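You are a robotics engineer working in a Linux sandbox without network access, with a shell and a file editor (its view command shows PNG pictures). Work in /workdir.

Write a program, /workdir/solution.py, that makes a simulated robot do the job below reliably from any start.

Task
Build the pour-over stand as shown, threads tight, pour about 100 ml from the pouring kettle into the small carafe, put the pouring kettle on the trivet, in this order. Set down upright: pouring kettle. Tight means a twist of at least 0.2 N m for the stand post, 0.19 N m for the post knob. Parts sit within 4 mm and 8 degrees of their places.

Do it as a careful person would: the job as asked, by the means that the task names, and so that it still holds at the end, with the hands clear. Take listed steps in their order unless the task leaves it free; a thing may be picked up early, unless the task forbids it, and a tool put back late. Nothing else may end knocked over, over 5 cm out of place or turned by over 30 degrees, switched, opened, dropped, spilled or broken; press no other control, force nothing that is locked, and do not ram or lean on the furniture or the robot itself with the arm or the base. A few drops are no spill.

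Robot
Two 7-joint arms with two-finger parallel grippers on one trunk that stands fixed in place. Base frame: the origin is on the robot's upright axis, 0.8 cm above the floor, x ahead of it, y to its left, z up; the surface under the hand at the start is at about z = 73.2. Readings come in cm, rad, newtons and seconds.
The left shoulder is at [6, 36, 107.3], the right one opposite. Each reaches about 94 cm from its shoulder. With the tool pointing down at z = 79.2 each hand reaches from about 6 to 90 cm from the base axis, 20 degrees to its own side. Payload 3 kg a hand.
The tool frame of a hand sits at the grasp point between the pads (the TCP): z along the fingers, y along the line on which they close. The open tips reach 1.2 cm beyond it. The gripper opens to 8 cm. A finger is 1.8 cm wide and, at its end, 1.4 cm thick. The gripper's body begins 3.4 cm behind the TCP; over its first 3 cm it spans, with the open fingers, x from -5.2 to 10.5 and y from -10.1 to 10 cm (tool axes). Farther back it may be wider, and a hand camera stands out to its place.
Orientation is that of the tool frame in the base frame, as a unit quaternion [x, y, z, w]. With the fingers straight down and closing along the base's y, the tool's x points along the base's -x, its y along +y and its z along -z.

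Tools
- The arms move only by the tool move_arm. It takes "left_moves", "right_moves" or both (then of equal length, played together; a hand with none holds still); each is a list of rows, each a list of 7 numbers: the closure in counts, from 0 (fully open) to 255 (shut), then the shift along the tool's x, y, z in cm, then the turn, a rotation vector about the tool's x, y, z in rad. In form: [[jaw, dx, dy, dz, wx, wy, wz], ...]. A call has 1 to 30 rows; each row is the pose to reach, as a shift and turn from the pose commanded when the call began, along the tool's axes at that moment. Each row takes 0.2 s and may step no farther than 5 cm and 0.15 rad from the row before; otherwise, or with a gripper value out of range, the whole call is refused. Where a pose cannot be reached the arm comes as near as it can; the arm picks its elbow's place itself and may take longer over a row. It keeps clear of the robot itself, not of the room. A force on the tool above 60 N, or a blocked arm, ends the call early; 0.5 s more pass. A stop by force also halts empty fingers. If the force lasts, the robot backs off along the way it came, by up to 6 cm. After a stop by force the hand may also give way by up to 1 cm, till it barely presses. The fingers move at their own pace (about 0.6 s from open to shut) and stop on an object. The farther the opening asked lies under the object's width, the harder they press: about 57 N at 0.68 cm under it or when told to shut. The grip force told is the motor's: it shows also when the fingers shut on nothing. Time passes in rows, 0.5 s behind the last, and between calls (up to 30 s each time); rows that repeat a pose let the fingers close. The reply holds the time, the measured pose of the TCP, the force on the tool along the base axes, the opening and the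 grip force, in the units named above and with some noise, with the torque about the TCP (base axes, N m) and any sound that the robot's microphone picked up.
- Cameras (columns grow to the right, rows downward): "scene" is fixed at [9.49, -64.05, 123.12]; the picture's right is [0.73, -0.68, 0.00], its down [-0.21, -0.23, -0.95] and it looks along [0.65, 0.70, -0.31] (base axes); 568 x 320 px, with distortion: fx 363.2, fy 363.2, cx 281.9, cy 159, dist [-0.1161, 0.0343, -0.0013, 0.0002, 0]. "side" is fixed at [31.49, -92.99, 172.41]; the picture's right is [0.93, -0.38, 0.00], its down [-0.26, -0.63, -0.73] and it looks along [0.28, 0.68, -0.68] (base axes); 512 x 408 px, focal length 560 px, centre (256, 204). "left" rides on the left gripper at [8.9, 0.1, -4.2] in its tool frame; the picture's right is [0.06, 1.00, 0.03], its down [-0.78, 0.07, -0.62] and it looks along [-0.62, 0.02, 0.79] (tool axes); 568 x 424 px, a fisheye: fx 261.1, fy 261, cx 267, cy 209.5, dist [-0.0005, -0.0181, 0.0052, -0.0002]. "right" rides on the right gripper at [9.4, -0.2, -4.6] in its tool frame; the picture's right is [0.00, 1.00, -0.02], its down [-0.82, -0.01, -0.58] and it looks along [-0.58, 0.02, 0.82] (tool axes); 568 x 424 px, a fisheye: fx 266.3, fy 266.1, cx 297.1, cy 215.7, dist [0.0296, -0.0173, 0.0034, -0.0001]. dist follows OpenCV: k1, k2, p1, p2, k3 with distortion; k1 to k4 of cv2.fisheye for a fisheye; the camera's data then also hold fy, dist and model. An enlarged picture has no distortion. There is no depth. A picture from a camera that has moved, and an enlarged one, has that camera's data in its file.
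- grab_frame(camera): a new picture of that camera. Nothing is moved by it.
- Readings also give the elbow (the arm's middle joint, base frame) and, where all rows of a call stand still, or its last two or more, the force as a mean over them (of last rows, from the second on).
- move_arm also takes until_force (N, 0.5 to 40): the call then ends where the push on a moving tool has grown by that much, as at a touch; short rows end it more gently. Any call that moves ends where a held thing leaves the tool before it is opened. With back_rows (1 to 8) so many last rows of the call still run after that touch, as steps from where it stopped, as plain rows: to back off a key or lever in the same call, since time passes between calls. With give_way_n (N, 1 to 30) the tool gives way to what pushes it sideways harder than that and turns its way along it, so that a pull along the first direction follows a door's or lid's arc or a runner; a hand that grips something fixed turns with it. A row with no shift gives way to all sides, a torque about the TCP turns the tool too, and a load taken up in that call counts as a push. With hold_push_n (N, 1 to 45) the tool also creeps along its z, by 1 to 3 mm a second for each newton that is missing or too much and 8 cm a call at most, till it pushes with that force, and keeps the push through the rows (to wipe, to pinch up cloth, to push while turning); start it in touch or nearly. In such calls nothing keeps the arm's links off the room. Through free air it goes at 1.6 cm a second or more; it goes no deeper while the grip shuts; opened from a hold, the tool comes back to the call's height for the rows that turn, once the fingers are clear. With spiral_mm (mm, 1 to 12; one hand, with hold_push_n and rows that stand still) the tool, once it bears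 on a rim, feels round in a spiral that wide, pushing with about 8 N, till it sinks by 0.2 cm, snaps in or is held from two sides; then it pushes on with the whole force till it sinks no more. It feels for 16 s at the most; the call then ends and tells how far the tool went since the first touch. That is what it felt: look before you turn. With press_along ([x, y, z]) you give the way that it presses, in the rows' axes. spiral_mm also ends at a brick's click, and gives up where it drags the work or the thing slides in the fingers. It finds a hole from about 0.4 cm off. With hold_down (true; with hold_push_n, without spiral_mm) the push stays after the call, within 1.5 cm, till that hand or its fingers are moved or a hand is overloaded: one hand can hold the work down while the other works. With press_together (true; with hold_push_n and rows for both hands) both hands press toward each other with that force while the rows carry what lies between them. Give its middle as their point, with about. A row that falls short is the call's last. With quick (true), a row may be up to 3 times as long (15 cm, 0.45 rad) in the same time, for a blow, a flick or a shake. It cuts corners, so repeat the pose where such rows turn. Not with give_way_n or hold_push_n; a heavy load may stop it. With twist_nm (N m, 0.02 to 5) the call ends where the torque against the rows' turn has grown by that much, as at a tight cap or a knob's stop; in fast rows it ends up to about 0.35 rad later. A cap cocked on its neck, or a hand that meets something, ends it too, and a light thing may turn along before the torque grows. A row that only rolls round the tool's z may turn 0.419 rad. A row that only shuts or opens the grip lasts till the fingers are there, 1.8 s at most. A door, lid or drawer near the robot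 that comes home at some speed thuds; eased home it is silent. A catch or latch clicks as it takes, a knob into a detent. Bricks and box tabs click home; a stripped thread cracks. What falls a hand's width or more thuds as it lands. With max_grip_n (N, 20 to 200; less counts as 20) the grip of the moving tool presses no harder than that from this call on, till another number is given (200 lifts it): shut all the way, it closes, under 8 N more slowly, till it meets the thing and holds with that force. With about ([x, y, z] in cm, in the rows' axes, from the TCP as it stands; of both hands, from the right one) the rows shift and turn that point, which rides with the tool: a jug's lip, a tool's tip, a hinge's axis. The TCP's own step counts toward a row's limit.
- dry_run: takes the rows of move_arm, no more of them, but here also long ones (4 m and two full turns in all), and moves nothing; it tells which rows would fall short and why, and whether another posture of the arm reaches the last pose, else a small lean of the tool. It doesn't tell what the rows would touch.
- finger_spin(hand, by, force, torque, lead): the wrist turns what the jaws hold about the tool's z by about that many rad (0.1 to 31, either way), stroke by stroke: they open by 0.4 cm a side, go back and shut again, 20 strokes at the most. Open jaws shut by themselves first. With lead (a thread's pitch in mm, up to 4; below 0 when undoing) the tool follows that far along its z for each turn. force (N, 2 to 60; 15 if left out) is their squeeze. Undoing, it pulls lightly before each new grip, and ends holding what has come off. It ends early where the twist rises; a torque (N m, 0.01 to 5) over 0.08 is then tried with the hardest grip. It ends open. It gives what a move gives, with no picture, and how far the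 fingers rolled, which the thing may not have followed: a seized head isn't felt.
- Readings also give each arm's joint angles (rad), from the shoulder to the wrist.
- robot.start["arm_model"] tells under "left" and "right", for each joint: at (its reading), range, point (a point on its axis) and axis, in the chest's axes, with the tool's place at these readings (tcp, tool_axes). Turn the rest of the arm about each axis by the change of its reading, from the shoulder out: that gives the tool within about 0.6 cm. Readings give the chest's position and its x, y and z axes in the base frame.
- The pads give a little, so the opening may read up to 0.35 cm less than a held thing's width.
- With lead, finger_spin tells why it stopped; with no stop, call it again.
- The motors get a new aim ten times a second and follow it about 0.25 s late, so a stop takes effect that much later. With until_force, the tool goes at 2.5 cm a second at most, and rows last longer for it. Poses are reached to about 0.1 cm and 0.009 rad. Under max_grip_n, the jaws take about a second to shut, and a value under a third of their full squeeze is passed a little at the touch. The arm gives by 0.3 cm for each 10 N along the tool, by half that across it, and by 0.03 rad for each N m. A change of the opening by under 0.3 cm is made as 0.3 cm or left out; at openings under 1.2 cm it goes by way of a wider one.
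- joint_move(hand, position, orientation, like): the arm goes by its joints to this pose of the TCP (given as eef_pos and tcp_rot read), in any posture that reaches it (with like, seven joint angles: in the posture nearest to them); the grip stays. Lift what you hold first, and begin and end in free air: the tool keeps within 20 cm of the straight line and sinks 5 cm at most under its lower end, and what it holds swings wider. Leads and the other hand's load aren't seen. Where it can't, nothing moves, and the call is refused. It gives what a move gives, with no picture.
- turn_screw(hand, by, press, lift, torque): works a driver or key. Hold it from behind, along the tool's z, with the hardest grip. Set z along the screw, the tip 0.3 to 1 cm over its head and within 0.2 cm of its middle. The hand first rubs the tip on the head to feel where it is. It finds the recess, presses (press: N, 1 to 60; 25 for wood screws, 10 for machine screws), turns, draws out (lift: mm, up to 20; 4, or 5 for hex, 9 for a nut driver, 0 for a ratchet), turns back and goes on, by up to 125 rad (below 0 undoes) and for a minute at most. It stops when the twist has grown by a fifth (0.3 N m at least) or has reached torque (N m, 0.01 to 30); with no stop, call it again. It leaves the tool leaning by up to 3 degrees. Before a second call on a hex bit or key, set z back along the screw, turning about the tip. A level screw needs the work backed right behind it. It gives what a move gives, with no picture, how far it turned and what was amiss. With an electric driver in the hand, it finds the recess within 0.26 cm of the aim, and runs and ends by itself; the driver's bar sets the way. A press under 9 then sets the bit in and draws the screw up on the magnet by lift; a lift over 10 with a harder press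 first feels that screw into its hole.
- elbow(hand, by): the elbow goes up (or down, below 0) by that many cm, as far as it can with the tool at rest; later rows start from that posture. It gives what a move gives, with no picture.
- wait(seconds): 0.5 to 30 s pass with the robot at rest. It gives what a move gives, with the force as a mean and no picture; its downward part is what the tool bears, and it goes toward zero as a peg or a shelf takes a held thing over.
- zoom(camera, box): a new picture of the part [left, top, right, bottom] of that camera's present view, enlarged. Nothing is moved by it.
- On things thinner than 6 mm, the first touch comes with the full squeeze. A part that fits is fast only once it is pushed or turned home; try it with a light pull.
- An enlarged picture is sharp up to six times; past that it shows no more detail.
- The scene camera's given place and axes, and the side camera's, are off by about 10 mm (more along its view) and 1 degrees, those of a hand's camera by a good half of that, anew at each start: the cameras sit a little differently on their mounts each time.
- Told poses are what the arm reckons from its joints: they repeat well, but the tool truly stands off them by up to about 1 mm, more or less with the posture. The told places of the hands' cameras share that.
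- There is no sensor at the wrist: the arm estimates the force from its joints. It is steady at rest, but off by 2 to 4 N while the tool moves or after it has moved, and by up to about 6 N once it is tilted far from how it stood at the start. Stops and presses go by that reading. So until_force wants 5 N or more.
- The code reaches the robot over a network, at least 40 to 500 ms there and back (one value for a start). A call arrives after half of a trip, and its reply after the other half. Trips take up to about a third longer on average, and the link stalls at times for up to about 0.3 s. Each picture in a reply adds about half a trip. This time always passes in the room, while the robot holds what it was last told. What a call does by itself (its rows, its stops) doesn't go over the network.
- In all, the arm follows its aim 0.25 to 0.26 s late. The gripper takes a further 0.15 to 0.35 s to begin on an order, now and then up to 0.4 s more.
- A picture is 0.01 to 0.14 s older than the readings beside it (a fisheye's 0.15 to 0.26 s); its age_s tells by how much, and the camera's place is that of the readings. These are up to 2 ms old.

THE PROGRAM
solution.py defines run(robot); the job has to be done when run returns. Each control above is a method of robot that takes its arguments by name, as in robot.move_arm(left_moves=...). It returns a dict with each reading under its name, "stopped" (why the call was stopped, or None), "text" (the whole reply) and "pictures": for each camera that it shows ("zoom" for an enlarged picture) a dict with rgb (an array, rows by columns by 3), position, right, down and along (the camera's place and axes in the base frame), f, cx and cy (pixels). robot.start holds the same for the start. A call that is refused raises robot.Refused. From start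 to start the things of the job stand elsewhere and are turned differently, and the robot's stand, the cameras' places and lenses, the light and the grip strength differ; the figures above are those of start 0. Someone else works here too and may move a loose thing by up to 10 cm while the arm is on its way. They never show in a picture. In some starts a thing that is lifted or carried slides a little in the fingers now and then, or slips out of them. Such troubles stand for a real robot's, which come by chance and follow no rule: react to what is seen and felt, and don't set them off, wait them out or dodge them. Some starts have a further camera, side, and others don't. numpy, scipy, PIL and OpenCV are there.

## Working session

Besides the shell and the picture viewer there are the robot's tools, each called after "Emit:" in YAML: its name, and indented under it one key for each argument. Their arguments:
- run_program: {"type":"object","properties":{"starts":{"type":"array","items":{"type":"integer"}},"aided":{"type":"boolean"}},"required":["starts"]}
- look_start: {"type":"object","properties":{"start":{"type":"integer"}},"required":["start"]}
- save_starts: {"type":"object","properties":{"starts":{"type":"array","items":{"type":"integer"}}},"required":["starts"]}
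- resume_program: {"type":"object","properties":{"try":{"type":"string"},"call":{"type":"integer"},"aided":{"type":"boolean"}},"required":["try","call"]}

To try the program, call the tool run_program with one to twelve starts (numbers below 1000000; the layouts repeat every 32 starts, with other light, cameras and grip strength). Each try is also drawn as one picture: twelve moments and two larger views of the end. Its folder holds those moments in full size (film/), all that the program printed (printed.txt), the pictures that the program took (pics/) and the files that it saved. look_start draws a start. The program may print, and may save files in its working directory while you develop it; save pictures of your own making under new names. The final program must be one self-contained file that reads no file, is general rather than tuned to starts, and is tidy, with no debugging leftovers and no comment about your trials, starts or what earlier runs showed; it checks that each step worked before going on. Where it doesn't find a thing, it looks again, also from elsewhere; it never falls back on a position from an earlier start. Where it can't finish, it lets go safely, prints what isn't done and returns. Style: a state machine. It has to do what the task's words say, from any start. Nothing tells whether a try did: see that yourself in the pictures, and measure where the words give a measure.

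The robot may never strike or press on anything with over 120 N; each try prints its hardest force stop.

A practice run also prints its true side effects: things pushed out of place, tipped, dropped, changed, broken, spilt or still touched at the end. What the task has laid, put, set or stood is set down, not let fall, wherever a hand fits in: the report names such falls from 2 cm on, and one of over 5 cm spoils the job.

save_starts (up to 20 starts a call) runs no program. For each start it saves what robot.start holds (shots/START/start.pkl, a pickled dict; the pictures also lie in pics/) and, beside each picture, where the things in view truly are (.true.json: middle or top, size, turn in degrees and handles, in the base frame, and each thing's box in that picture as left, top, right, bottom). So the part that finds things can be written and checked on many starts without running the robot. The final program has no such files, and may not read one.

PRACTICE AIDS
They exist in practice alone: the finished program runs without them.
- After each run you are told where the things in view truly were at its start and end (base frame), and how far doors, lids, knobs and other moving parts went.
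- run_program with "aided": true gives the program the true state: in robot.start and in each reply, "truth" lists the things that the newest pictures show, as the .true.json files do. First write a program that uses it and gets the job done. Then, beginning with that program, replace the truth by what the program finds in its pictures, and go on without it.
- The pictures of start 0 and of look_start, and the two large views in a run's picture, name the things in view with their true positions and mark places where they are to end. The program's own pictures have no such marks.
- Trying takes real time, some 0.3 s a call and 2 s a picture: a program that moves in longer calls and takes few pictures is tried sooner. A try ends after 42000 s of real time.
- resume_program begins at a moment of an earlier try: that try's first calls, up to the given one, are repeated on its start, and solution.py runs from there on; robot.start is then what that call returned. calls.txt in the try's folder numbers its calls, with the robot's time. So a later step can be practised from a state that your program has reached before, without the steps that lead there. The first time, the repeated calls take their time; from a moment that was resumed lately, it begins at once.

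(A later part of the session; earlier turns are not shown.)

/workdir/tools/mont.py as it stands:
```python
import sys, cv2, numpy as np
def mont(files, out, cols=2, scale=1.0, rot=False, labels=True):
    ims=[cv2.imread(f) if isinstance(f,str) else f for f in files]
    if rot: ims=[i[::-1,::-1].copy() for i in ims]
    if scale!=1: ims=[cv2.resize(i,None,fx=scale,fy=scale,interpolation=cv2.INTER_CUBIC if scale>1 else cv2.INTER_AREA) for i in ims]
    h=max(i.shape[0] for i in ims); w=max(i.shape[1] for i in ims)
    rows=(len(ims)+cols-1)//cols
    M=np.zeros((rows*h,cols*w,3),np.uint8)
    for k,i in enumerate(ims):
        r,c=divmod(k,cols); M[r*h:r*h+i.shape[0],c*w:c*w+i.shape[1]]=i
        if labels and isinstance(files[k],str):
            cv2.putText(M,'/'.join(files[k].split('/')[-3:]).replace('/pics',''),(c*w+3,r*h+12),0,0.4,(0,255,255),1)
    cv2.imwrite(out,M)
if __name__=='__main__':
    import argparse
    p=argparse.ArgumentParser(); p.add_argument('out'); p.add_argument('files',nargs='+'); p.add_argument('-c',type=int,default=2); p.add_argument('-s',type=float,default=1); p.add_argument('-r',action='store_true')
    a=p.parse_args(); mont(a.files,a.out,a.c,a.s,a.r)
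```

View /workdir/tmp/a.png

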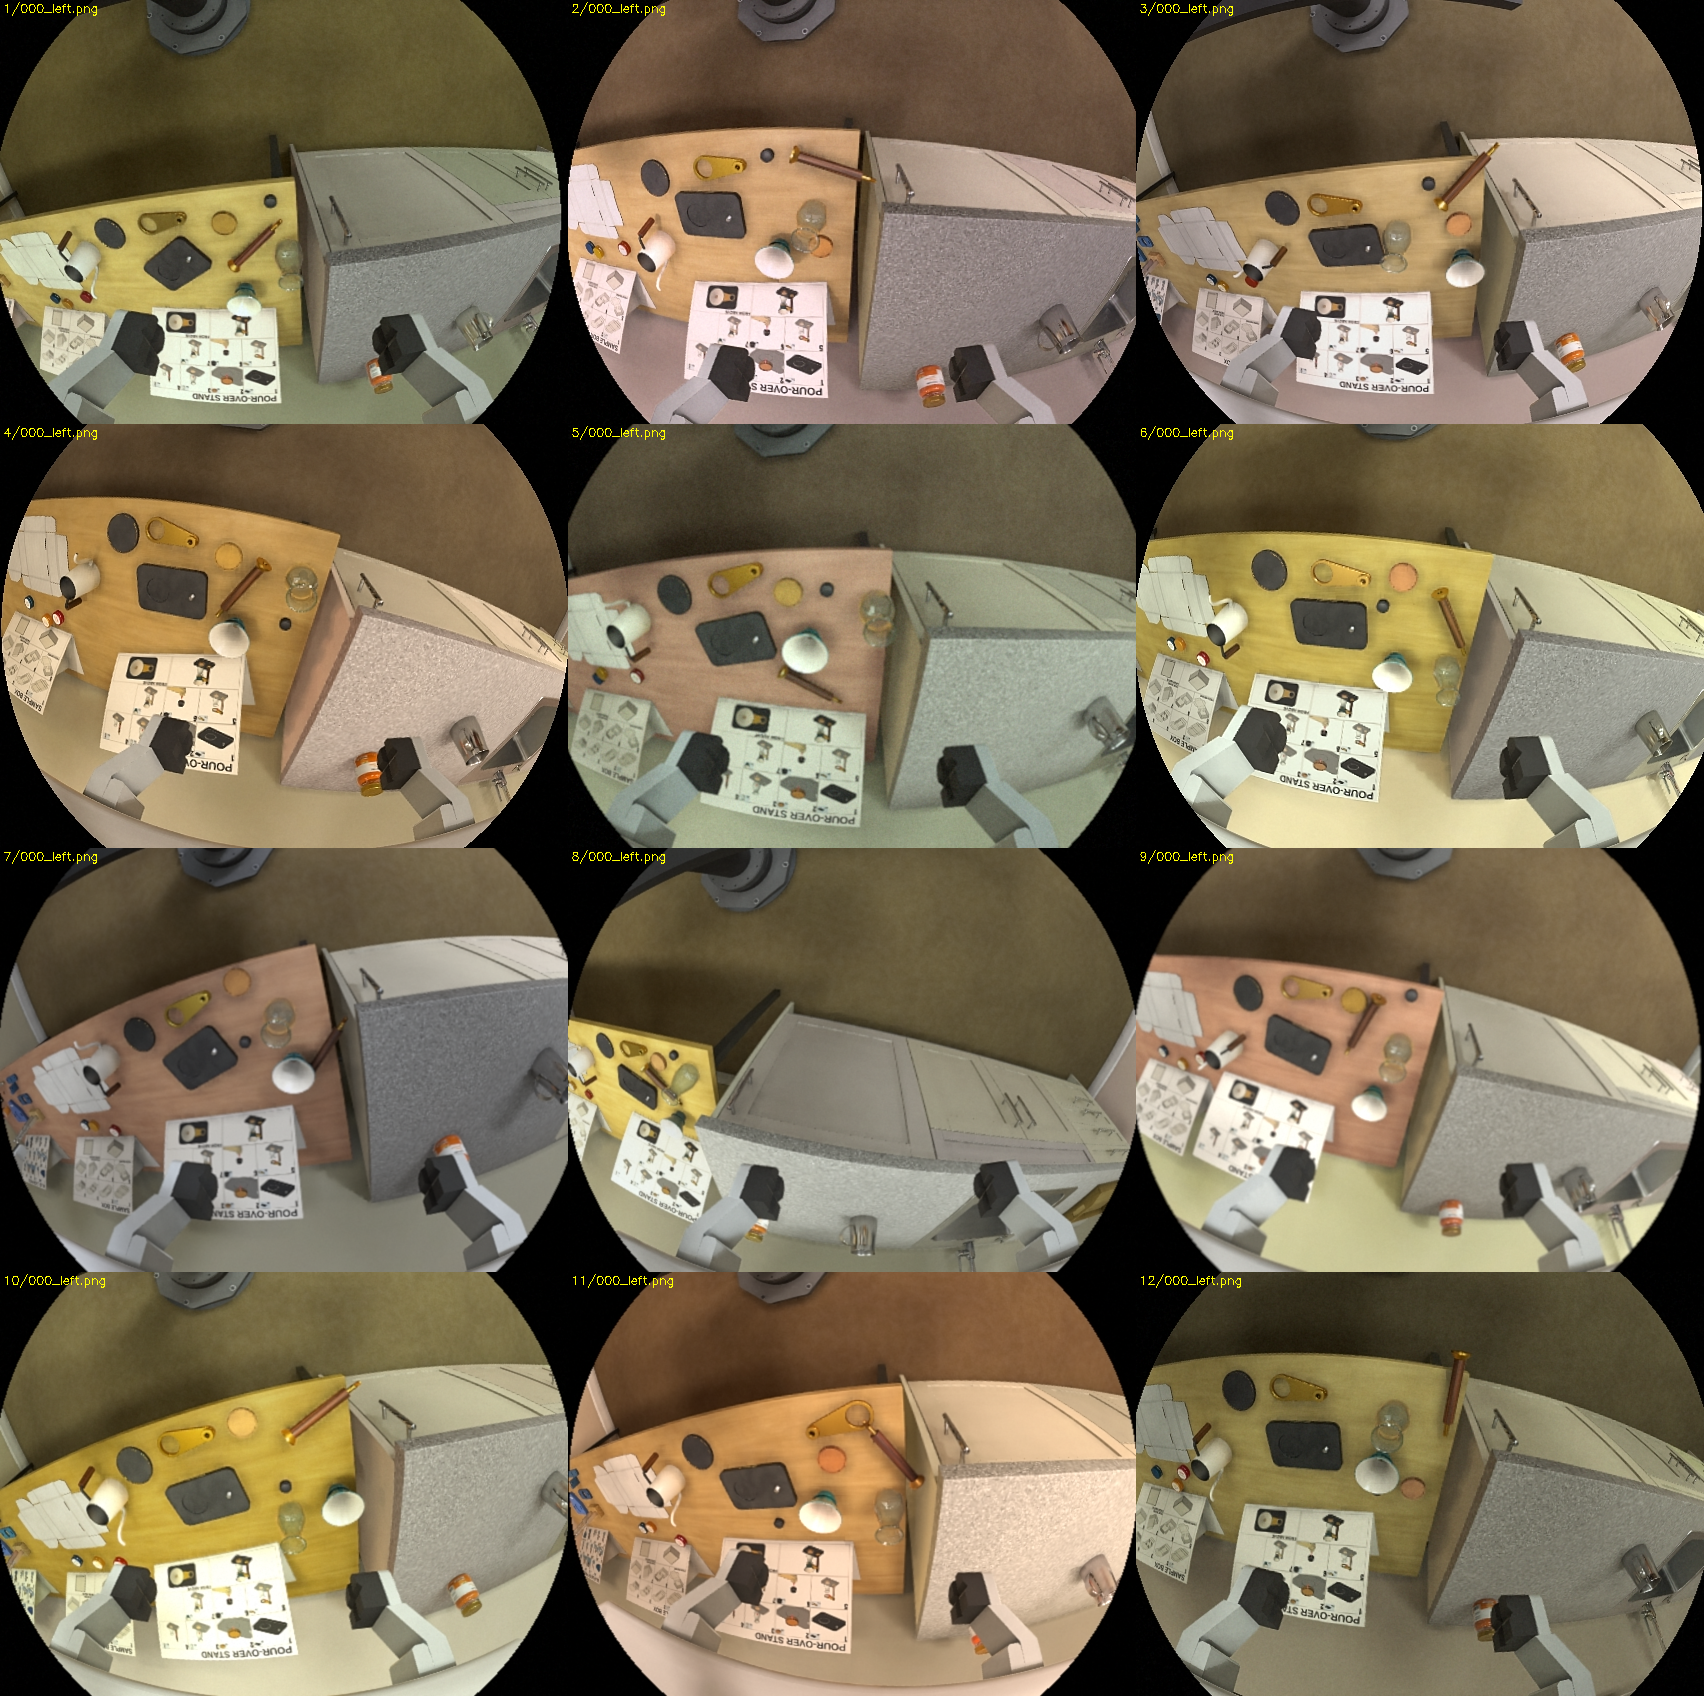

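View /workdir/tmp/b.png

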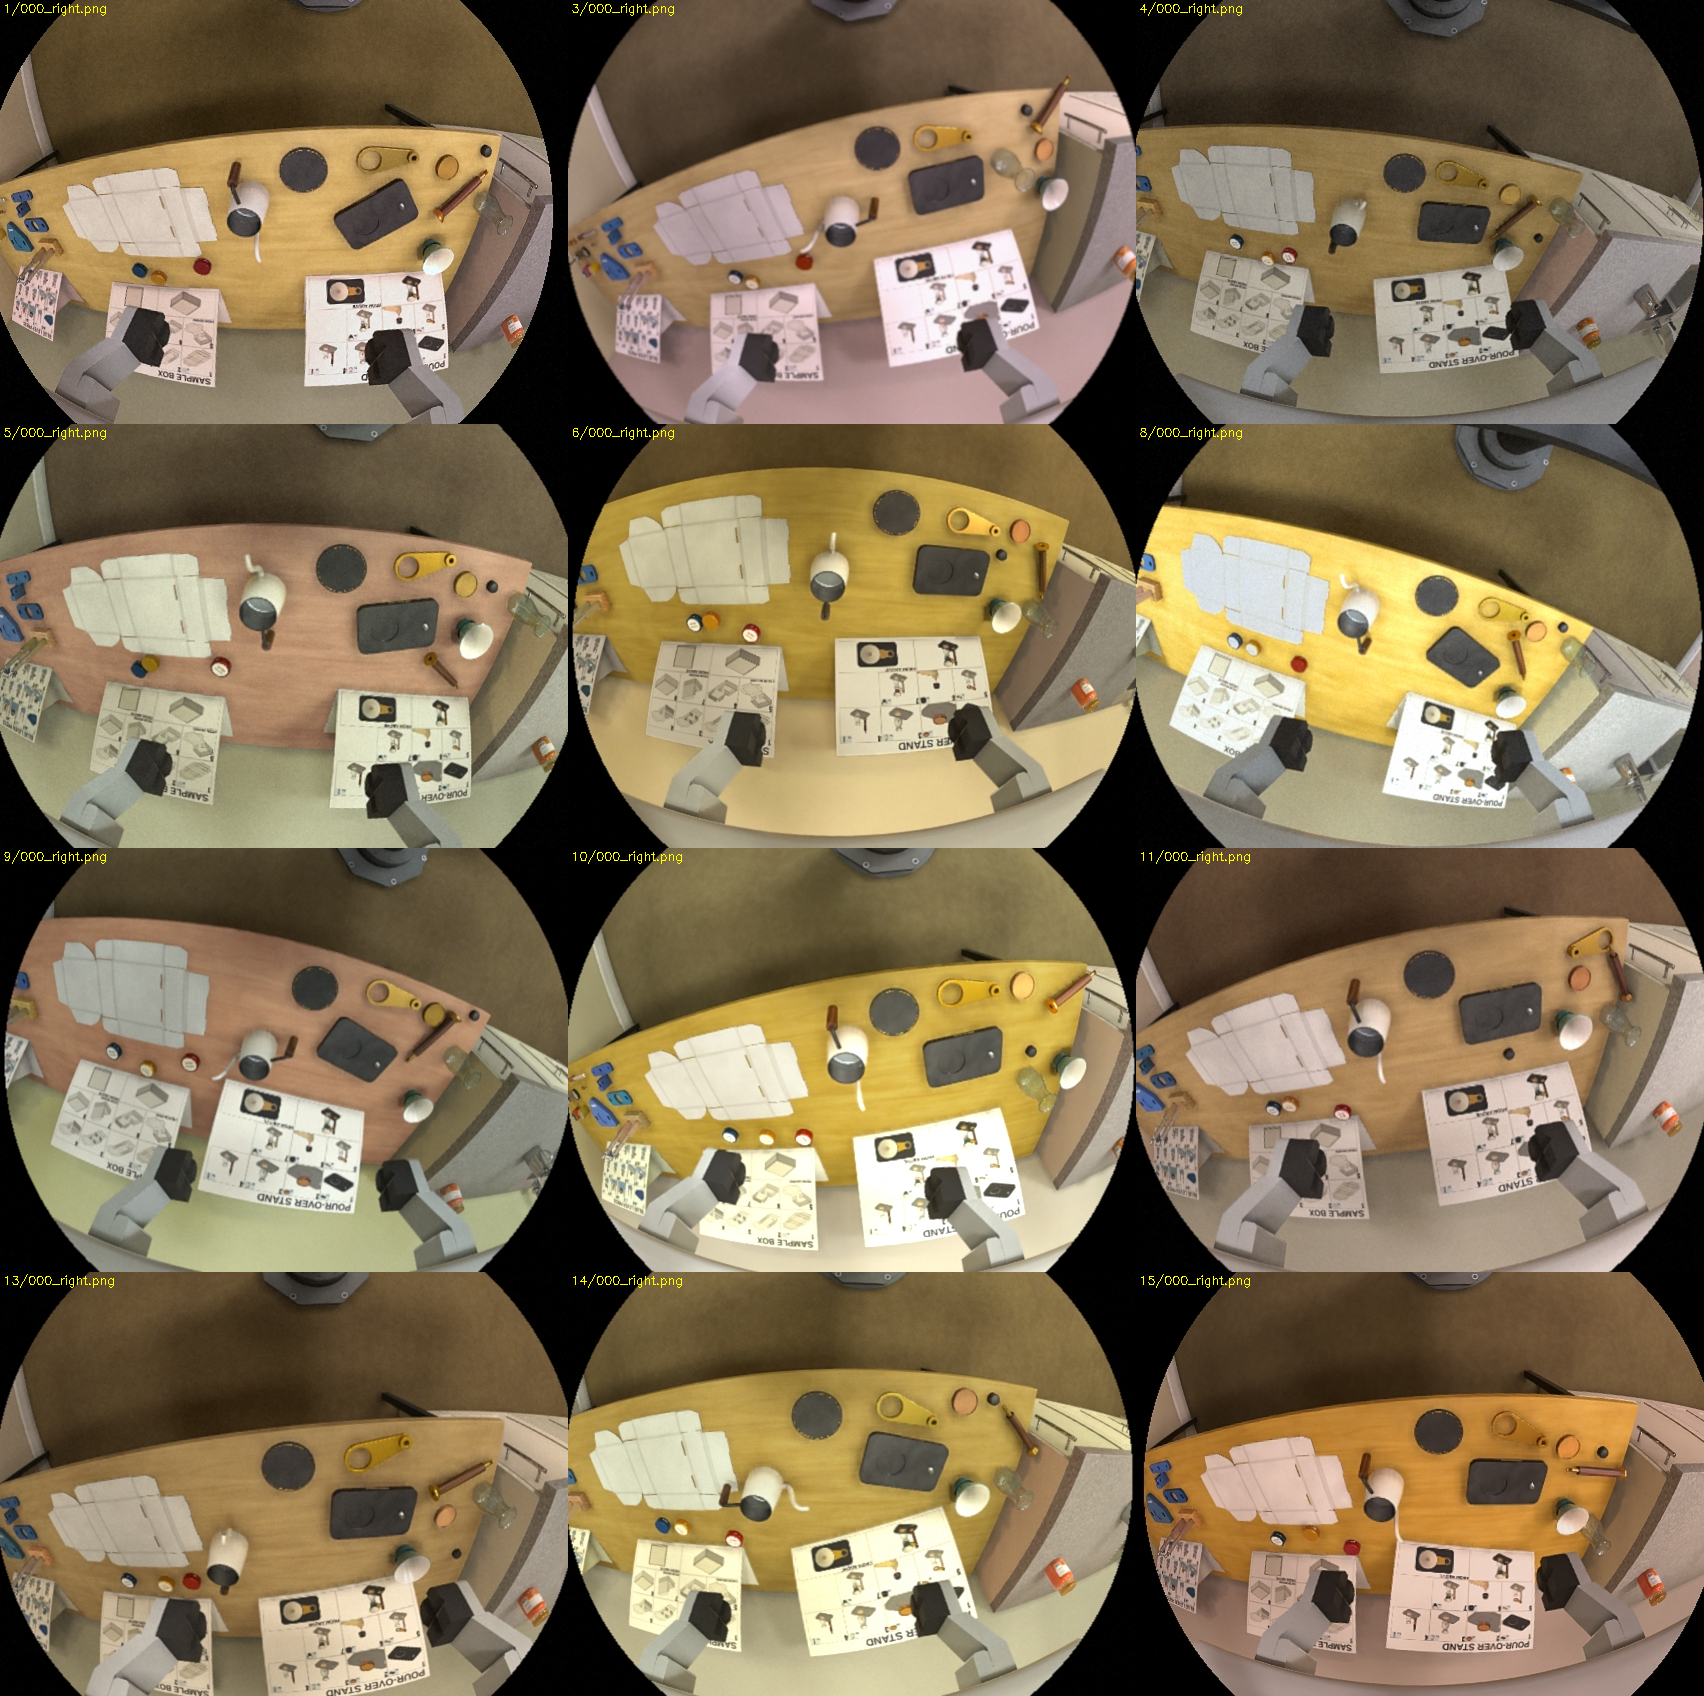

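```bash
cd /workdir
cat > solution.py <<'EOF'
import numpy as np, time, os
def run(robot):
    print(os.getcwd(), os.cpu_count())
    def show(tag, r):
        print('---', tag, round(time.time()-t0,1), [k for k in r], list(r.get('pictures',{})))
        print(r['text'])
    t0=time.time()
    show('dry', robot.dry_run(left_moves=[[0,0,0,20,0,0,0],[0,-30,0,40,0,0,0],[0,0,0,20,0,0,3.0],[0,0,0,20,0,0,-3.0]]))
    show('dry2', robot.dry_run(left_moves=[[0,0,0,20,0,0,0]]))
    show('move', robot.move_arm(left_moves=[[0,0,-2*i,2*i,0,0,0] for i in range(1,6)]))
    show('still', robot.move_arm(left_moves=[[0,0,0,0,0,0,0]]*3))
    for i in range(4):
        r=robot.wait(seconds=1); print(r['time_s'], r['left_force'], r['left_torque'], r['left_eef_pos'], r['left_tcp_rot'])
    for i in range(3):
        r=robot.wait(seconds=5); print(r['time_s'], r['left_force'], r['left_torque'], r['left_eef_pos'], r['left_tcp_rot'])
    show('wait', r)
    show('grab', robot.grab_frame(camera='left'))
    r=robot.zoom(camera='left', box=[100,40,300,240]); show('zoom', r); print({k:v for k,v in r['pictures']['zoom'].items() if k!='rgb'})
    show('joint', robot.joint_move(hand='right', position=[55,-20,105], orientation=[0,0.92388,0,0.38268]))
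    show('elbow', robot.elbow(hand='right', by=-5))
    show('close', robot.move_arm(right_moves=[[128,0,0,0,0,0,0]]))
    show('close', robot.move_arm(right_moves=[[255,0,0,0,0,0,0]]))
    t=time.time(); a=np.random.rand(500,500); [a@a for _ in range(50)]; print('cpu',time.time()-t)
EOF
```

```text
(no output)
```

Emit:
run_program:
  starts: [0]

```text
start 0: the program ran to its end; ended at 34 s after 17 calls; force stops 0; side effects: none; picture: runs/003_start0/film.png
truly, at the start (base frame, cm): cork pad middle [62.5, 13.9, 73.9], turned -75.0 degrees; small carafe middle [70.0, 16.1, 79.3], turned -132.0 degrees; brass arm middle [59.6, -2.7, 74.2], turned 116.0 degrees; cone dripper middle [81.8, 12.9, 76.7], turned -177.0 degrees; stand post middle [62.6, 27.8, 74.6], turned -170.0 degrees; post knob middle [58.8, 20.1, 74.1], turned -63.0 degrees; pouring kettle middle [76.2, -31.9, 78.3], turned -170.0 degrees; trivet top [71.3, -19.2, 73.9], turned 174.0 degrees
truly, at the end (base frame, cm): cork pad middle [62.5, 13.9, 73.9], turned -75.0 degrees; small carafe middle [70.0, 16.1, 79.3], turned -132.0 degrees; brass arm middle [59.6, -2.7, 74.2], turned 116.0 degrees; cone dripper middle [81.8, 12.9, 76.7], turned -177.0 degrees; stand post middle [62.6, 27.8, 74.6], turned -170.0 degrees; post knob middle [58.8, 20.1, 74.1], turned -63.0 degrees; pouring kettle middle [76.2, -31.9, 78.3], turned -170.0 degrees; trivet top [71.3, -19.2, 73.9], turned 174.0 degrees; trivet middle [71.3, -19.2, 73.6], turned -96.0 degrees; stand base middle [74.6, -2.6, 74.7], turned -42.0 degrees; sample box inner wall middle [73.1, -43.5, 73.3], turned to -0.0 degrees (shut 90.0, open 0.0); sample box right front ear middle [62.4, -49.8, 73.3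], turned to -0.0 degrees (shut 90.0, open 0.0)
truly, parts that move: sample box inner wall turns from 90 (shut) to 0 (open) degrees: -0 at the start, -0 to -0 on the way, -0 at the end; sample box right front ear turns from 90 (shut) to 0 (open) degrees: -0 at the start, -0 to -0 on the way, -0 at the end
, 'left_finger_gap', 'left_grasp_force', 'left_joint angles', 'left_elbow', 'right_eef_pos', 'right_tcp_rot', 'right_force', 'right_mean force', 'right_torque', 'right_finger_gap', 'right_grasp_force', 'right_joint angles', 'right_elbow', "right joints allow a turn about the tool's z of", 'chest position', 'chest axes', 'pictures'] []
time_s: 32.3
left_eef_pos: [62.03, 14.96, 112.75]
left_tcp_rot: [0.0, 1.0, 0.0, 0.0]
left_force: [-0.4, -0.1, -0.6]
left_mean force: [-0.46, -0.19, -0.62]
left_torque: [-0.11, 0.11, 0.02]
left_finger_gap: 8.0
left_grasp_force: 0.1
left_joint angles: [0.201, 0.122, 0.168, 1.768, -0.021, 1.251, 0.374]
left_elbow: [17.4, 32.29, 137.68]
right_eef_pos: [55.03, -20.0, 105.04]
right_tcp_rot: [-0.002, 0.924, -0.001, 0.382]
right_force: [3.8, 0.1, -0.9]
right_mean force: [3.76, 0.04, -0.98]
right_torque: [-0.27, 0.28, -0.12]
right_finger_gap: 4.0
right_grasp_force: 0.0
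right_joint angles: [-0.881, -0.649, 1.396, 2.548, 1.37, 0.168, -0.611]
right_elbow: [0.92, -17.01, 133.31]
right joints allow a turn about the tool's z of: [2.618, -5.061]
chest position: [-0.0, -0.01, 107.3]
chest axes: [[1.0, 0.0, 0.0], [0.0, 1.0, 0.0], [0.0, 0.0, 1.0]]
--- close 23.2 ['stopped', 'text', 'time_s', 'left_eef_pos', 'left_tcp_rot', 'left_force', 'left_mean force', 'left_torque', 'left_finger_gap', 'left_grasp_force', 'left_joint angles', 'left_elbow', 'right_eef_pos', 'right_tcp_rot', 'right_force', 'right_mean force', 'right_torque', 'right_finger_gap', 'right_grasp_force', 'right_joint angles', 'right_elbow', "right joints allow a turn about the tool's z of", 'chest position', 'chest axes', 'pictures'] []
time_s: 33.5
left_eef_pos: [62.03, 14.96, 112.75]
left_tcp_rot: [0.0, 1.0, 0.0, 0.0]
left_force: [-0.5, -0.2, -0.6]
left_mean force: [-0.45, -0.19, -0.61]
left_torque: [-0.1, 0.1, 0.01]
left_finger_gap: 8.0
left_grasp_force: 0.1
left_joint angles: [0.201, 0.122, 0.168, 1.77, -0.021, 1.251, 0.374]
left_elbow: [17.4, 32.29, 137.68]
right_eef_pos: [55.03, -20.0, 105.04]
right_tcp_rot: [-0.002, 0.924, -0.001, 0.382]
right_force: [3.8, 0.0, -0.9]
right_mean force: [3.76, 0.03, -0.99]
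right_torque: [-0.26, 0.28, -0.13]
right_finger_gap: 0.0
right_grasp_force: 44.2
right_joint angles: [-0.881, -0.649, 1.396, 2.548, 1.37, 0.168, -0.611]
right_elbow: [0.92, -17.01, 133.31]
right joints allow a turn about the tool's z of: [2.618, -5.061]
chest position: [-0.0, -0.01, 107.3]
chest axes: [[1.0, 0.0, 0.0], [0.0, 1.0, 0.0], [0.0, 0.0, 1.0]]
cpu 0.2125396728515625
```

```bash
cd /workdir; grep -v -E "^(chest|right_(force|torque|grasp)|left_(torque|grasp))" runs/002_start0/printed.txt; python3 -c "
import time,numpy as np
t=time.time(); a=np.random.rand(500,500); [a@a for _ in range(50)]; print('cpu',time.time()-t)"
```

```text
cpu 0.13985157012939453grep: runs/002_start0/printed.txt: No such file or directory
```

```bash
cd /workdir; grep -v -E "^(chest|right_(force|torque|grasp|finger)|left_(torque|grasp|finger|elbow))" runs/003_start0/printed.txt | sed -E "s/\['stopped', 'text', 'time_s'.*'pictures'\]/[...]/" | head -105 | cut -c1-900
```

```text
/workdir/runs/003_start0 2
--- dry 1.1 ['stopped', 'text', 'left hand would fall short', 'pictures'] []
left hand would fall short: row 2, 3, 4 (row 2: the arm is stretched; short by 7.3 cm and 0.0 rad; another posture of the arm reaches the last pose)
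--- dry2 1.2 ['stopped', 'text', 'every row is in reach', 'pictures'] []
every row is in reach
--- move 2.2 [...] []
time_s: 1.7
left_eef_pos: [62.07, 14.94, 112.73]
left_tcp_rot: [0.0, 1.0, 0.001, 0.0]
left_force: [-1.1, -0.9, -0.1]
left_joint angles: [0.201, 0.126, 0.168, 1.766, -0.024, 1.253, 0.375]
right_eef_pos: [63.31, -29.39, 119.49]
right_tcp_rot: [0.0, 1.0, 0.0, 0.0]
right_joint angles: [0.068, 0.045, 0.047, 1.695, -0.002, 1.403, 0.115]
right_elbow: [15.61, -34.9, 138.5]
left joints allow a turn about the tool's z of: [4.014, -1.571]
--- still 2.8 [...] []
time_s: 2.9
left_eef_pos: [62.03, 14.97, 112.75]
left_tcp_rot: [0.0, 1.0, 0.0, 0.0]
left_force: [-1.1, -1.2, -0.5]
left_mean force: [-1.07, -1.22, -0.44]
left_joint angles: [0.201, 0.122, 0.168, 1.77, -0.021, 1.251, 0.374]
right_eef_pos: [63.33, -29.4, 119.49]
right_tcp_rot: [0.0, 1.0, 0.0, 0.0]
right_mean force: [0.32, -0.69, -0.06]
right_joint angles: [0.068, 0.045, 0.047, 1.695, -0.002, 1.403, 0.115]
right_elbow: [15.61, -34.9, 138.5]
left joints allow a turn about the tool's z of: [4.014, -1.571]
4.5 [-1.0, -1.2, -0.5] [-0.01, 0.02, 0.01] [62.03, 14.97, 112.75] [0.0, 1.0, 0.0, 0.0]
6.0 [-1.1, -1.2, -0.4] [-0.01, 0.02, 0.01] [62.03, 14.96, 112.75] [0.0, 1.0, 0.0, 0.0]
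7.6 [-1.1, -1.2, -0.4] [0.0, 0.0, 0.01] [62.03, 14.97, 112.75] [0.0, 1.0, 0.0, 0.0]
9.2 [-1.1, -1.2, -0.3] [-0.01, -0.01, 0.01] [62.03, 14.97, 112.75] [0.0, 1.0, 0.0, 0.0]
14.8 [-1.1, -1.1, -0.4] [-0.02, 0.01, 0.01] [62.03, 14.97, 112.75] [0.0, 1.0, 0.0, 0.0]
20.4 [-1.0, -1.2, -0.4] [0.0, 0.01, 0.02] [62.03, 14.97, 112.75] [0.0, 1.0, 0.0, 0.0]
25.9 [-1.1, -1.2, -0.4] [-0.01, 0.0, 0.01] [62.03, 14.96, 112.75] [0.0, 1.0, 0.0, 0.0]
--- wait 16.6 [...] []
time_s: 25.9
left_eef_pos: [62.03, 14.96, 112.75]
left_tcp_rot: [0.0, 1.0, 0.0, 0.0]
left_force: [-1.1, -1.2, -0.4]
left_mean force: [-1.1, -1.26, -0.44]
left_joint angles: [0.201, 0.122, 0.168, 1.77, -0.021, 1.251, 0.374]
right_eef_pos: [63.32, -29.4, 119.49]
right_tcp_rot: [0.0, 1.0, 0.0, 0.0]
right_mean force: [0.22, -0.74, -0.08]
right_joint angles: [0.068, 0.045, 0.047, 1.695, -0.002, 1.403, 0.115]
right_elbow: [15.6, -34.9, 138.51]
--- grab 17.5 ['stopped', 'text', 'taken', 'pictures'] ['left']
taken
--- zoom 18.2 ['stopped', 'text', '2.02 times; it has an f, cx and cy of its own', 'pictures'] ['zoom']
2.02 times; it has an f, cx and cy of its own
{'position': array([ 53.19,  15.12, 116.91]), 'right': array([-0.0649,  0.9975, -0.0289]), 'down': array([0.785 , 0.0689, 0.6157]), 'along': array([ 0.6161,  0.0172, -0.7875]), 'f': 528.4, 'cx': 488.3, 'cy': 495.3, 'age_s': 0.211}
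--- joint 20.1 [...] []
time_s: 28.9
left_eef_pos: [62.02, 14.96, 112.75]
left_tcp_rot: [0.0, 1.0, 0.0, 0.0]
left_force: [-0.3, -0.3, -0.8]
left_joint angles: [0.201, 0.122, 0.168, 1.77, -0.021, 1.251, 0.374]
right_eef_pos: [55.04, -20.03, 105.04]
right_tcp_rot: [-0.001, 0.924, -0.002, 0.382]
right_joint angles: [-0.625, -0.379, 0.986, 2.704, -0.01, -0.079, 0.456]
right_elbow: [4.01, -26.1, 138.31]
--- elbow 21.4 [...] []
time_s: 31.1
left_eef_pos: [62.03, 14.96, 112.75]
left_tcp_rot: [0.0, 1.0, 0.0, 0.0]
left_force: [-0.5, -0.1, -0.7]
left_joint angles: [0.201, 0.122, 0.168, 1.768, -0.021, 1.251, 0.374]
right_eef_pos: [55.04, -20.01, 105.04]
right_tcp_rot: [-0.001, 0.924, -0.001, 0.382]
right_joint angles: [-0.883, -0.649, 1.398, 2.548, 1.374, 0.168, -0.614]
right_elbow: [0.92, -17.01, 133.31]
--- close 22.5 [...] []
time_s: 32.3
left_eef_pos: [62.03, 14.96, 112.75]
left_tcp_rot: [0.0, 1.0, 0.0, 0.0]
left_force: [-0.4, -0.1, -0.6]
left_mean force: [-0.46, -0.19, -0.62]
left_joint angles: [0.201, 0.122, 0.168, 1.768, -0.021, 1.251, 0.374]
right_eef_pos: [55.03, -20.0, 105.04]
right_tcp_rot: [-0.002, 0.924, -0.001, 0.382]
right_mean force: [3.76, 0.04, -0.98]
right_joint angles: [-0.881, -0.649, 1.396, 2.548, 1.37, 0.168, -0.611]
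right_elbow: [0.92, -17.01, 133.31]
right joints allow a turn about the tool's z of: [2.618, -5.061]
--- close 23.2 [...] []
time_s: 33.5
left_eef_pos: [62.03, 14.96, 112.75]
left_tcp_rot: [0.0, 1.0, 0.0, 0.0]
left_force: [-0.5, -0.2, -0.6]
left_mean force: [-0.45, -0.19, -0.61]
left_joint angles: [0.201, 0.122, 0.168, 1.77, -0.021, 1.251, 0.374]
right_eef_pos: [55.03, -20.0, 105.04]
right_tcp_rot: [-0.002, 0.924, -0.001, 0.382]
right_mean force: [3.76, 0.03, -0.99]
right_joint angles: [-0.881, -0.649, 1.396, 2.548, 1.37, 0.168, -0.611]
right_elbow: [0.92, -17.01, 133.31]
right joints allow a turn about the tool's z of: [2.618, -5.061]
cpu 0.2125396728515625
```

```bash
cd /workdir; mkdir -p src data
cat > src/a_geometry.py <<'EOF'
import cv2
import numpy as np
from scipy import ndimage
from scipy.spatial.transform import Rotation

UP = np.array([0.0, 0.0, 1.0])


# ---------------------------------------------------------------- geometry (cm, rad; poses are 4x4)

def unit(v):
    v = np.asarray(v, float)
    return v / np.maximum(np.linalg.norm(v, axis=-1, keepdims=True), 1e-12)


def norm(v):
    return np.linalg.norm(v, axis=-1)


def wrap(angle):
    return (angle + np.pi) % (2 * np.pi) - np.pi


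def heading(angle):
    return np.stack([np.cos(angle), np.sin(angle), np.zeros_like(angle)], -1)


def pose(position=(0, 0, 0), rotation=np.eye(3)):
    position, rotation = np.asarray(position, float), np.asarray(rotation, float)
    out = np.zeros(np.broadcast_shapes(position.shape[:-1], rotation.shape[:-2]) + (4, 4))
    out[..., :3, :3], out[..., :3, 3], out[..., 3, 3] = rotation, position, 1
    return out


def shift(x=0.0, y=0.0, z=0.0):
    return pose(np.stack(np.broadcast_arrays(x, y, z), -1))


def turn(x=0.0, y=0.0, z=0.0):
    vector = np.stack(np.broadcast_arrays(x, y, z), -1).astype(float)
    matrices = Rotation.from_rotvec(vector.reshape(-1, 3)).as_matrix()
    return pose(rotation=matrices.reshape(vector.shape[:-1] + (3, 3)))


def rotvec(poses):
    vectors = Rotation.from_matrix(poses[..., :3, :3].reshape(-1, 3, 3)).as_rotvec()
    return vectors.reshape(poses.shape[:-2] + (3,))


def inverse(poses):
    back = np.swapaxes(poses[..., :3, :3], -1, -2)
    return pose(-(back @ poses[..., :3, 3:])[..., 0], back)


def place(poses):
    return poses[..., :3, 3]


def yaw_of(poses):
    return np.arctan2(poses[..., 1, 0], poses[..., 0, 0])


def apply(poses, points):
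    """Points (n, 3) carried by one pose, or by each of many."""
    points = np.asarray(points, float)
    if points.ndim == 1:
        return poses[..., :3, :3] @ points + place(poses)
    return points @ np.swapaxes(poses[..., :3, :3], -1, -2) + poses[..., None, :3, 3]


def frame(position, z_axis, x_hint):
    """The pose with this z axis whose x axis is nearest to the hint."""
    z, hint = np.broadcast_arrays(unit(z_axis), np.asarray(x_hint, float))
    y = unit(np.cross(z, hint))
    return pose(position, np.stack([np.cross(y, z), y, z], -1))


def blend(a, b, share):
    """The pose that share of the straight way from a to b."""
    out = a @ turn(*np.moveaxis(rotvec(inverse(a) @ b) * share, -1, 0))
    out[..., :3, 3] = place(a) + (place(b) - place(a)) * share
    return out


def apart(a, b):
    """Distance and angle between poses."""
    return norm(place(a) - place(b)), norm(rotvec(inverse(a) @ b))
EOF
cat > src/x_explore.py <<'EOF'
# dev-only minimal helpers for exploration
from a_geometry import *
import pickle
class X:
    def __init__(s, robot):
        s.r=robot; s.last=robot.start; s.pics=[]; s.log=[]
        s.cmd={h:s.meas(h) for h in ('left','right')}
        s.jaw={h:(0 if robot.start[h+'_grasp_force']<3 else 255) for h in ('left','right')}
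    def meas(s,h):
        return pose(s.last[h+'_eef_pos'],Rotation.from_quat(s.last[h+'_tcp_rot']).as_matrix())
    def note(s,r):
        s.last=r; s.log.append({k:v for k,v in r.items() if k!='pictures'}); return r
    def say(s,h,tag=''):
        r=s.last
        std=('left','right','chest','time_s','text','pictures','stopped','truth')
        print(tag,'t',r['time_s'],r[h+'_eef_pos'],'F',r.get(h+'_mean force',r[h+'_force']),'M',r[h+'_torque'],'gap',r[h+'_finger_gap'],r[h+'_grasp_force'],r['stopped'] or '',{k:v for k,v in r.items() if not k.startswith(std)} or '')
    def go(s,h,T,step=4.0,astep=0.14,**kw):
        d,a=apart(s.cmd[h],T); n=int(max(1,np.ceil(d/step),np.ceil(a/astep)))
        P=[blend(s.cmd[h],T,(i+1)/n) for i in range(n)]
        while P:
            c,P=P[:20],P[20:]
            rel=inverse(s.cmd[h])@np.array(c)
            rows=[[int(s.jaw[h])]+[float(v) for v in np.r_[place(t),rotvec(t)]] for t in rel]
            r=s.note(s.r.move_arm(**{h+'_moves':rows},**kw)); s.cmd[h]=c[-1]
            if r['stopped']: s.cmd[h]=s.meas(h); break
        e=apart(s.meas(h),T)
        if not r['stopped'] and (e[0]>0.3 or e[1]>0.03): print('off',h,e, r['text'].split('\n')[-1]); s.cmd[h]=s.meas(h)
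        return r
    def grip(s,h,gap,**kw):
        s.jaw[h]=int(np.clip(round(255*(1-gap/8)),0,255))
        return s.note(s.r.move_arm(**{h+'_moves':[[s.jaw[h],0,0,0,0,0,0]]},**kw))
    def still(s,h,n=3,**kw):
        r=s.note(s.r.move_arm(**{h+'_moves':[[s.jaw[h],0,0,0,0,0,0]]*n},**kw))
        if kw: s.cmd[h]=s.meas(h)
        return r
    def keep(s,p,cam,tag,r):
        p=dict(p); p['cam']=cam; p['tag']=tag; p['state']={k:v for k,v in s.last.items() if k not in('pictures','text','arm_model')}; p['truth']=r.get('truth'); s.pics.append(p); return p
    def grab(s,cam,tag=''):
        r=s.r.grab_frame(camera=cam); return s.keep(r['pictures'][cam],cam,tag,r)
    def zoom(s,cam,box,tag=''):
        r=s.r.zoom(camera=cam,box=[int(b) for b in box]); return s.keep(r['pictures']['zoom'],cam,tag,r)
    def setup(s,start):
        s.lens=start['pictures']; s.mount={}
        for h in ('left','right'):
            s.mount[h]=inverse(pose(start[h+'_eef_pos'],Rotation.from_quat(start[h+'_tcp_rot']).as_matrix()))@campose(s.lens[h])
    def zoom_at(s,cam,P,radius,tag=''):
        C=s.meas(cam)@s.mount[cam] if cam in s.mount else campose(s.lens[cam])
        p=s.lens[cam]; pc=apply(inverse(C),np.array(P,float)); uv=lens(p,pc); w=p['f']*radius/norm(pc)
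        H,W=p['rgb'].shape[:2]
        return s.zoom(cam,[max(0,uv[0]-w),max(0,uv[1]-w),min(W,uv[0]+w),min(H,uv[1]+w)],tag)
    def view(s,h,P,dist,az,el,roll=0.):
        """camera looks at P, from azimuth az (direction of looking), elevation el"""
        d=heading(np.radians(az))*np.cos(np.radians(el))-UP*np.sin(np.radians(el))
        C=frame(np.array(P)-d*dist,d,heading(np.radians(az)+np.pi/2))@turn(z=np.radians(roll))
        return C@inverse(s.mount[h])
    def save(s): pickle.dump((s.pics,s.log),open('data.pkl','wb'))
def campose(p):
    R=np.stack([p['right'],p['down'],p['along']],1); u,_,v=np.linalg.svd(R); return pose(p['position'],u@v)
def lens(p,pc):
    x,y,z=np.moveaxis(pc,-1,0); m=p.get('model')
    if m=='fisheye':
        r=np.hypot(x,y)+1e-9; t=np.arctan2(r,z); k=p['dist']; t2=t*t
        g=t*(1+t2*(k[0]+t2*(k[1]+t2*(k[2]+t2*k[3]))))/r; a,b=x*g,y*g
    else:
        a,b=x/z,y/z
        if m=='radial':
            k1,k2,p1,p2,k3=p['dist']; r2=a*a+b*b; g=1+r2*(k1+r2*(k2+r2*k3))
            a,b=a*g+2*p1*a*b+p2*(r2+2*a*a), b*g+p1*(r2+2*b*b)+2*p2*a*b
    return np.stack([p['f']*a+p['cx'],p.get('fy',p['f'])*b+p['cy']],-1)
EOF
cat > solution.py <<'EOF'
import sys; sys.path.insert(0,'/workdir/src')
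from x_explore import *
def run(robot):
    x=X(robot); x.setup(robot.start)
    try:
        B=[76,2,75]
        for h,views in (('left',[(36,-20,65,0),(32,-20,75,60),(30,-30,80,110),(36,-10,50,20),(32,-10,75,-50),(32,-50,60,-30),(30,-20,88,0)]),
                        ('right',[(36,20,65,0),(32,20,75,-60),(30,30,80,-110),(36,10,50,-20),(32,10,75,50),(32,50,60,30),(30,20,88,0)])):
            home=x.cmd[h]
            for d,az,el,roll in views:
                T=x.view(h,B,d+6,az,el,roll); print(np.round(place(T),1))
                x.go(h,T); x.still(h,2); x.grab(h,'cal'); x.zoom_at(h,B,24,'cal'); x.zoom_at(h,[74.6,-2.6,75],11,'base')
            for gap in (8,4,0):
                x.grip(h,gap); x.still(h,2); x.zoom_at(h,place(x.meas(h)),5,'fingers')
            x.grip(h,8)
            if h=='left':
                for name,P,r,vs in [('cork',[62.5,13.9,74],4.5,[(26,0,88,0),(30,-10,35,180)]),
                                    ('knob',[58.8,20.1,74],3,[(26,0,88,0)]),('post',[62.6,27.8,74.6],11,[(34,0,88,0)]),
                                    ('arm',[59.6,-2.7,74.2],8,[(22,0,88,0)]),('hub',[61.8,-7.2,75],2.5,[(18,0,89,0)]),
                                    ('carafe',[70,16.1,80],6,[(28,0,88,0)]),('dripper',[81.8,12.9,78],6,[(28,-10,80,0)])]:
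                    for v in vs[:1]:
                        x.go(h,x.view(h,P,*v)); x.still(h,2); x.zoom_at(h,P,r,name)
            x.go(h,home)
    finally: x.save()
EOF
```

```text
(no output)
```

Emit:
run_program:
  starts: [0]
  aided: true

```text
start 0: the program ran to its end; ended at 87 s after 113 calls; force stops 0; side effects: none; picture: runs/004_start0/film.png
truly, at the start (base frame, cm): cork pad middle [62.5, 13.9, 73.9], turned -75.0 degrees; small carafe middle [70.0, 16.1, 79.3], turned -132.0 degrees; brass arm middle [59.6, -2.7, 74.2], turned 116.0 degrees; cone dripper middle [81.8, 12.9, 76.7], turned -177.0 degrees; stand post middle [62.6, 27.8, 74.6], turned -170.0 degrees; post knob middle [58.8, 20.1, 74.1], turned -63.0 degrees; pouring kettle middle [76.2, -31.9, 78.3], turned -170.0 degrees; trivet top [71.3, -19.2, 73.9], turned 174.0 degrees
truly, at the end (base frame, cm): cork pad middle [62.5, 13.9, 73.9], turned -75.0 degrees; small carafe middle [70.0, 16.1, 79.3], turned -132.0 degrees; brass arm middle [59.6, -2.7, 74.2], turned 116.0 degrees; cone dripper middle [81.8, 12.9, 76.7], turned -177.0 degrees; stand post middle [62.6, 27.8, 74.6], turned -170.0 degrees; post knob middle [58.8, 20.1, 74.1], turned -63.0 degrees; pouring kettle middle [76.2, -31.9, 78.3], turned -170.0 degrees; trivet top [71.3, -19.2, 73.9], turned 174.0 degrees
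[ 66.3   4.9 107. ]
[ 69.    0.2 103.7]
[ 68.2   2.  101.5]
[ 57.5   3.2 103. ]
[ 72.2   5.7 104.1]
[ 70.2  11.6 102.4]
[ 79.    0.3 102.4]
off left (np.float64(10.766575268499789), np.float64(0.36870043077025)) chest axes: [[1.0, 0.0, 0.0], [0.0, 1.0, 0.0], [0.0, 0.0, 1.0]]
off left (np.float64(2.382012268568226), np.float64(0.004833988593811247)) chest axes: [[1.0, -0.0001, 0.0], [0.0001, 1.0, 0.0], [0.0, 0.0, 1.0]]
off left (np.float64(8.183495486297952), np.float64(0.01684710816975507)) chest axes: [[1.0, 0.0, 0.0], [0.0, 1.0, 0.0], [0.0, 0.0, 1.0]]
off left (np.float64(19.858742137324533), np.float64(0.0036698757709078098)) chest axes: [[1.0, 0.0001, 0.0], [-0.0001, 1.0, 0.0], [0.0, 0.0, 1.0]]
off left (np.float64(22.70182603980381), np.float64(0.2245270948262926)) chest axes: [[1.0, 0.0, 0.0], [0.0, 1.0, 0.0], [0.0, 0.0, 1.0]]
[ 67.3  -1.1 107. ]
[ 69.8   4.5 103.5]
off right (np.float64(3.27509900475595), np.float64(0.46207138161263484)) chest axes: [[1.0, 0.0, 0.0], [0.0, 1.0, 0.0], [0.0, 0.0, 1.0]]
[ 68.    3.  101.1]
off right (np.float64(3.4919445148800703), np.float64(1.2784277699512572)) chest axes: [[1.0, 0.0, 0.0], [0.0, 1.0, 0.0], [0.0, 0.0, 1.0]]
[ 58.5   0.7 103.3]
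off right (np.float64(9.957349463773783), np.float64(0.7198324532797972)) chest axes: [[1.0, 0.0, 0.0001], [0.0, 1.0, 0.0001], [-0.0001, -0.0001, 1.0]]
[ 72.5  -2.6 103.7]
off right (np.float64(5.399283678939276), np.float64(1.626729307150364)) chest axes: [[1.0, 0.0, 0.0], [0.0, 1.0, 0.0], [0.0, 0.0, 1.0]]
[ 71.2  -7.7 102.2]
[ 79.9   3.5 102. ]
off right (np.float64(11.199615964052626), np.float64(0.39213271407595984)) chest axes: [[1.0, -0.0001, -0.0003], [0.0001, 1.0, -0.0002], [0.0003, 0.0002, 1.0]]
```

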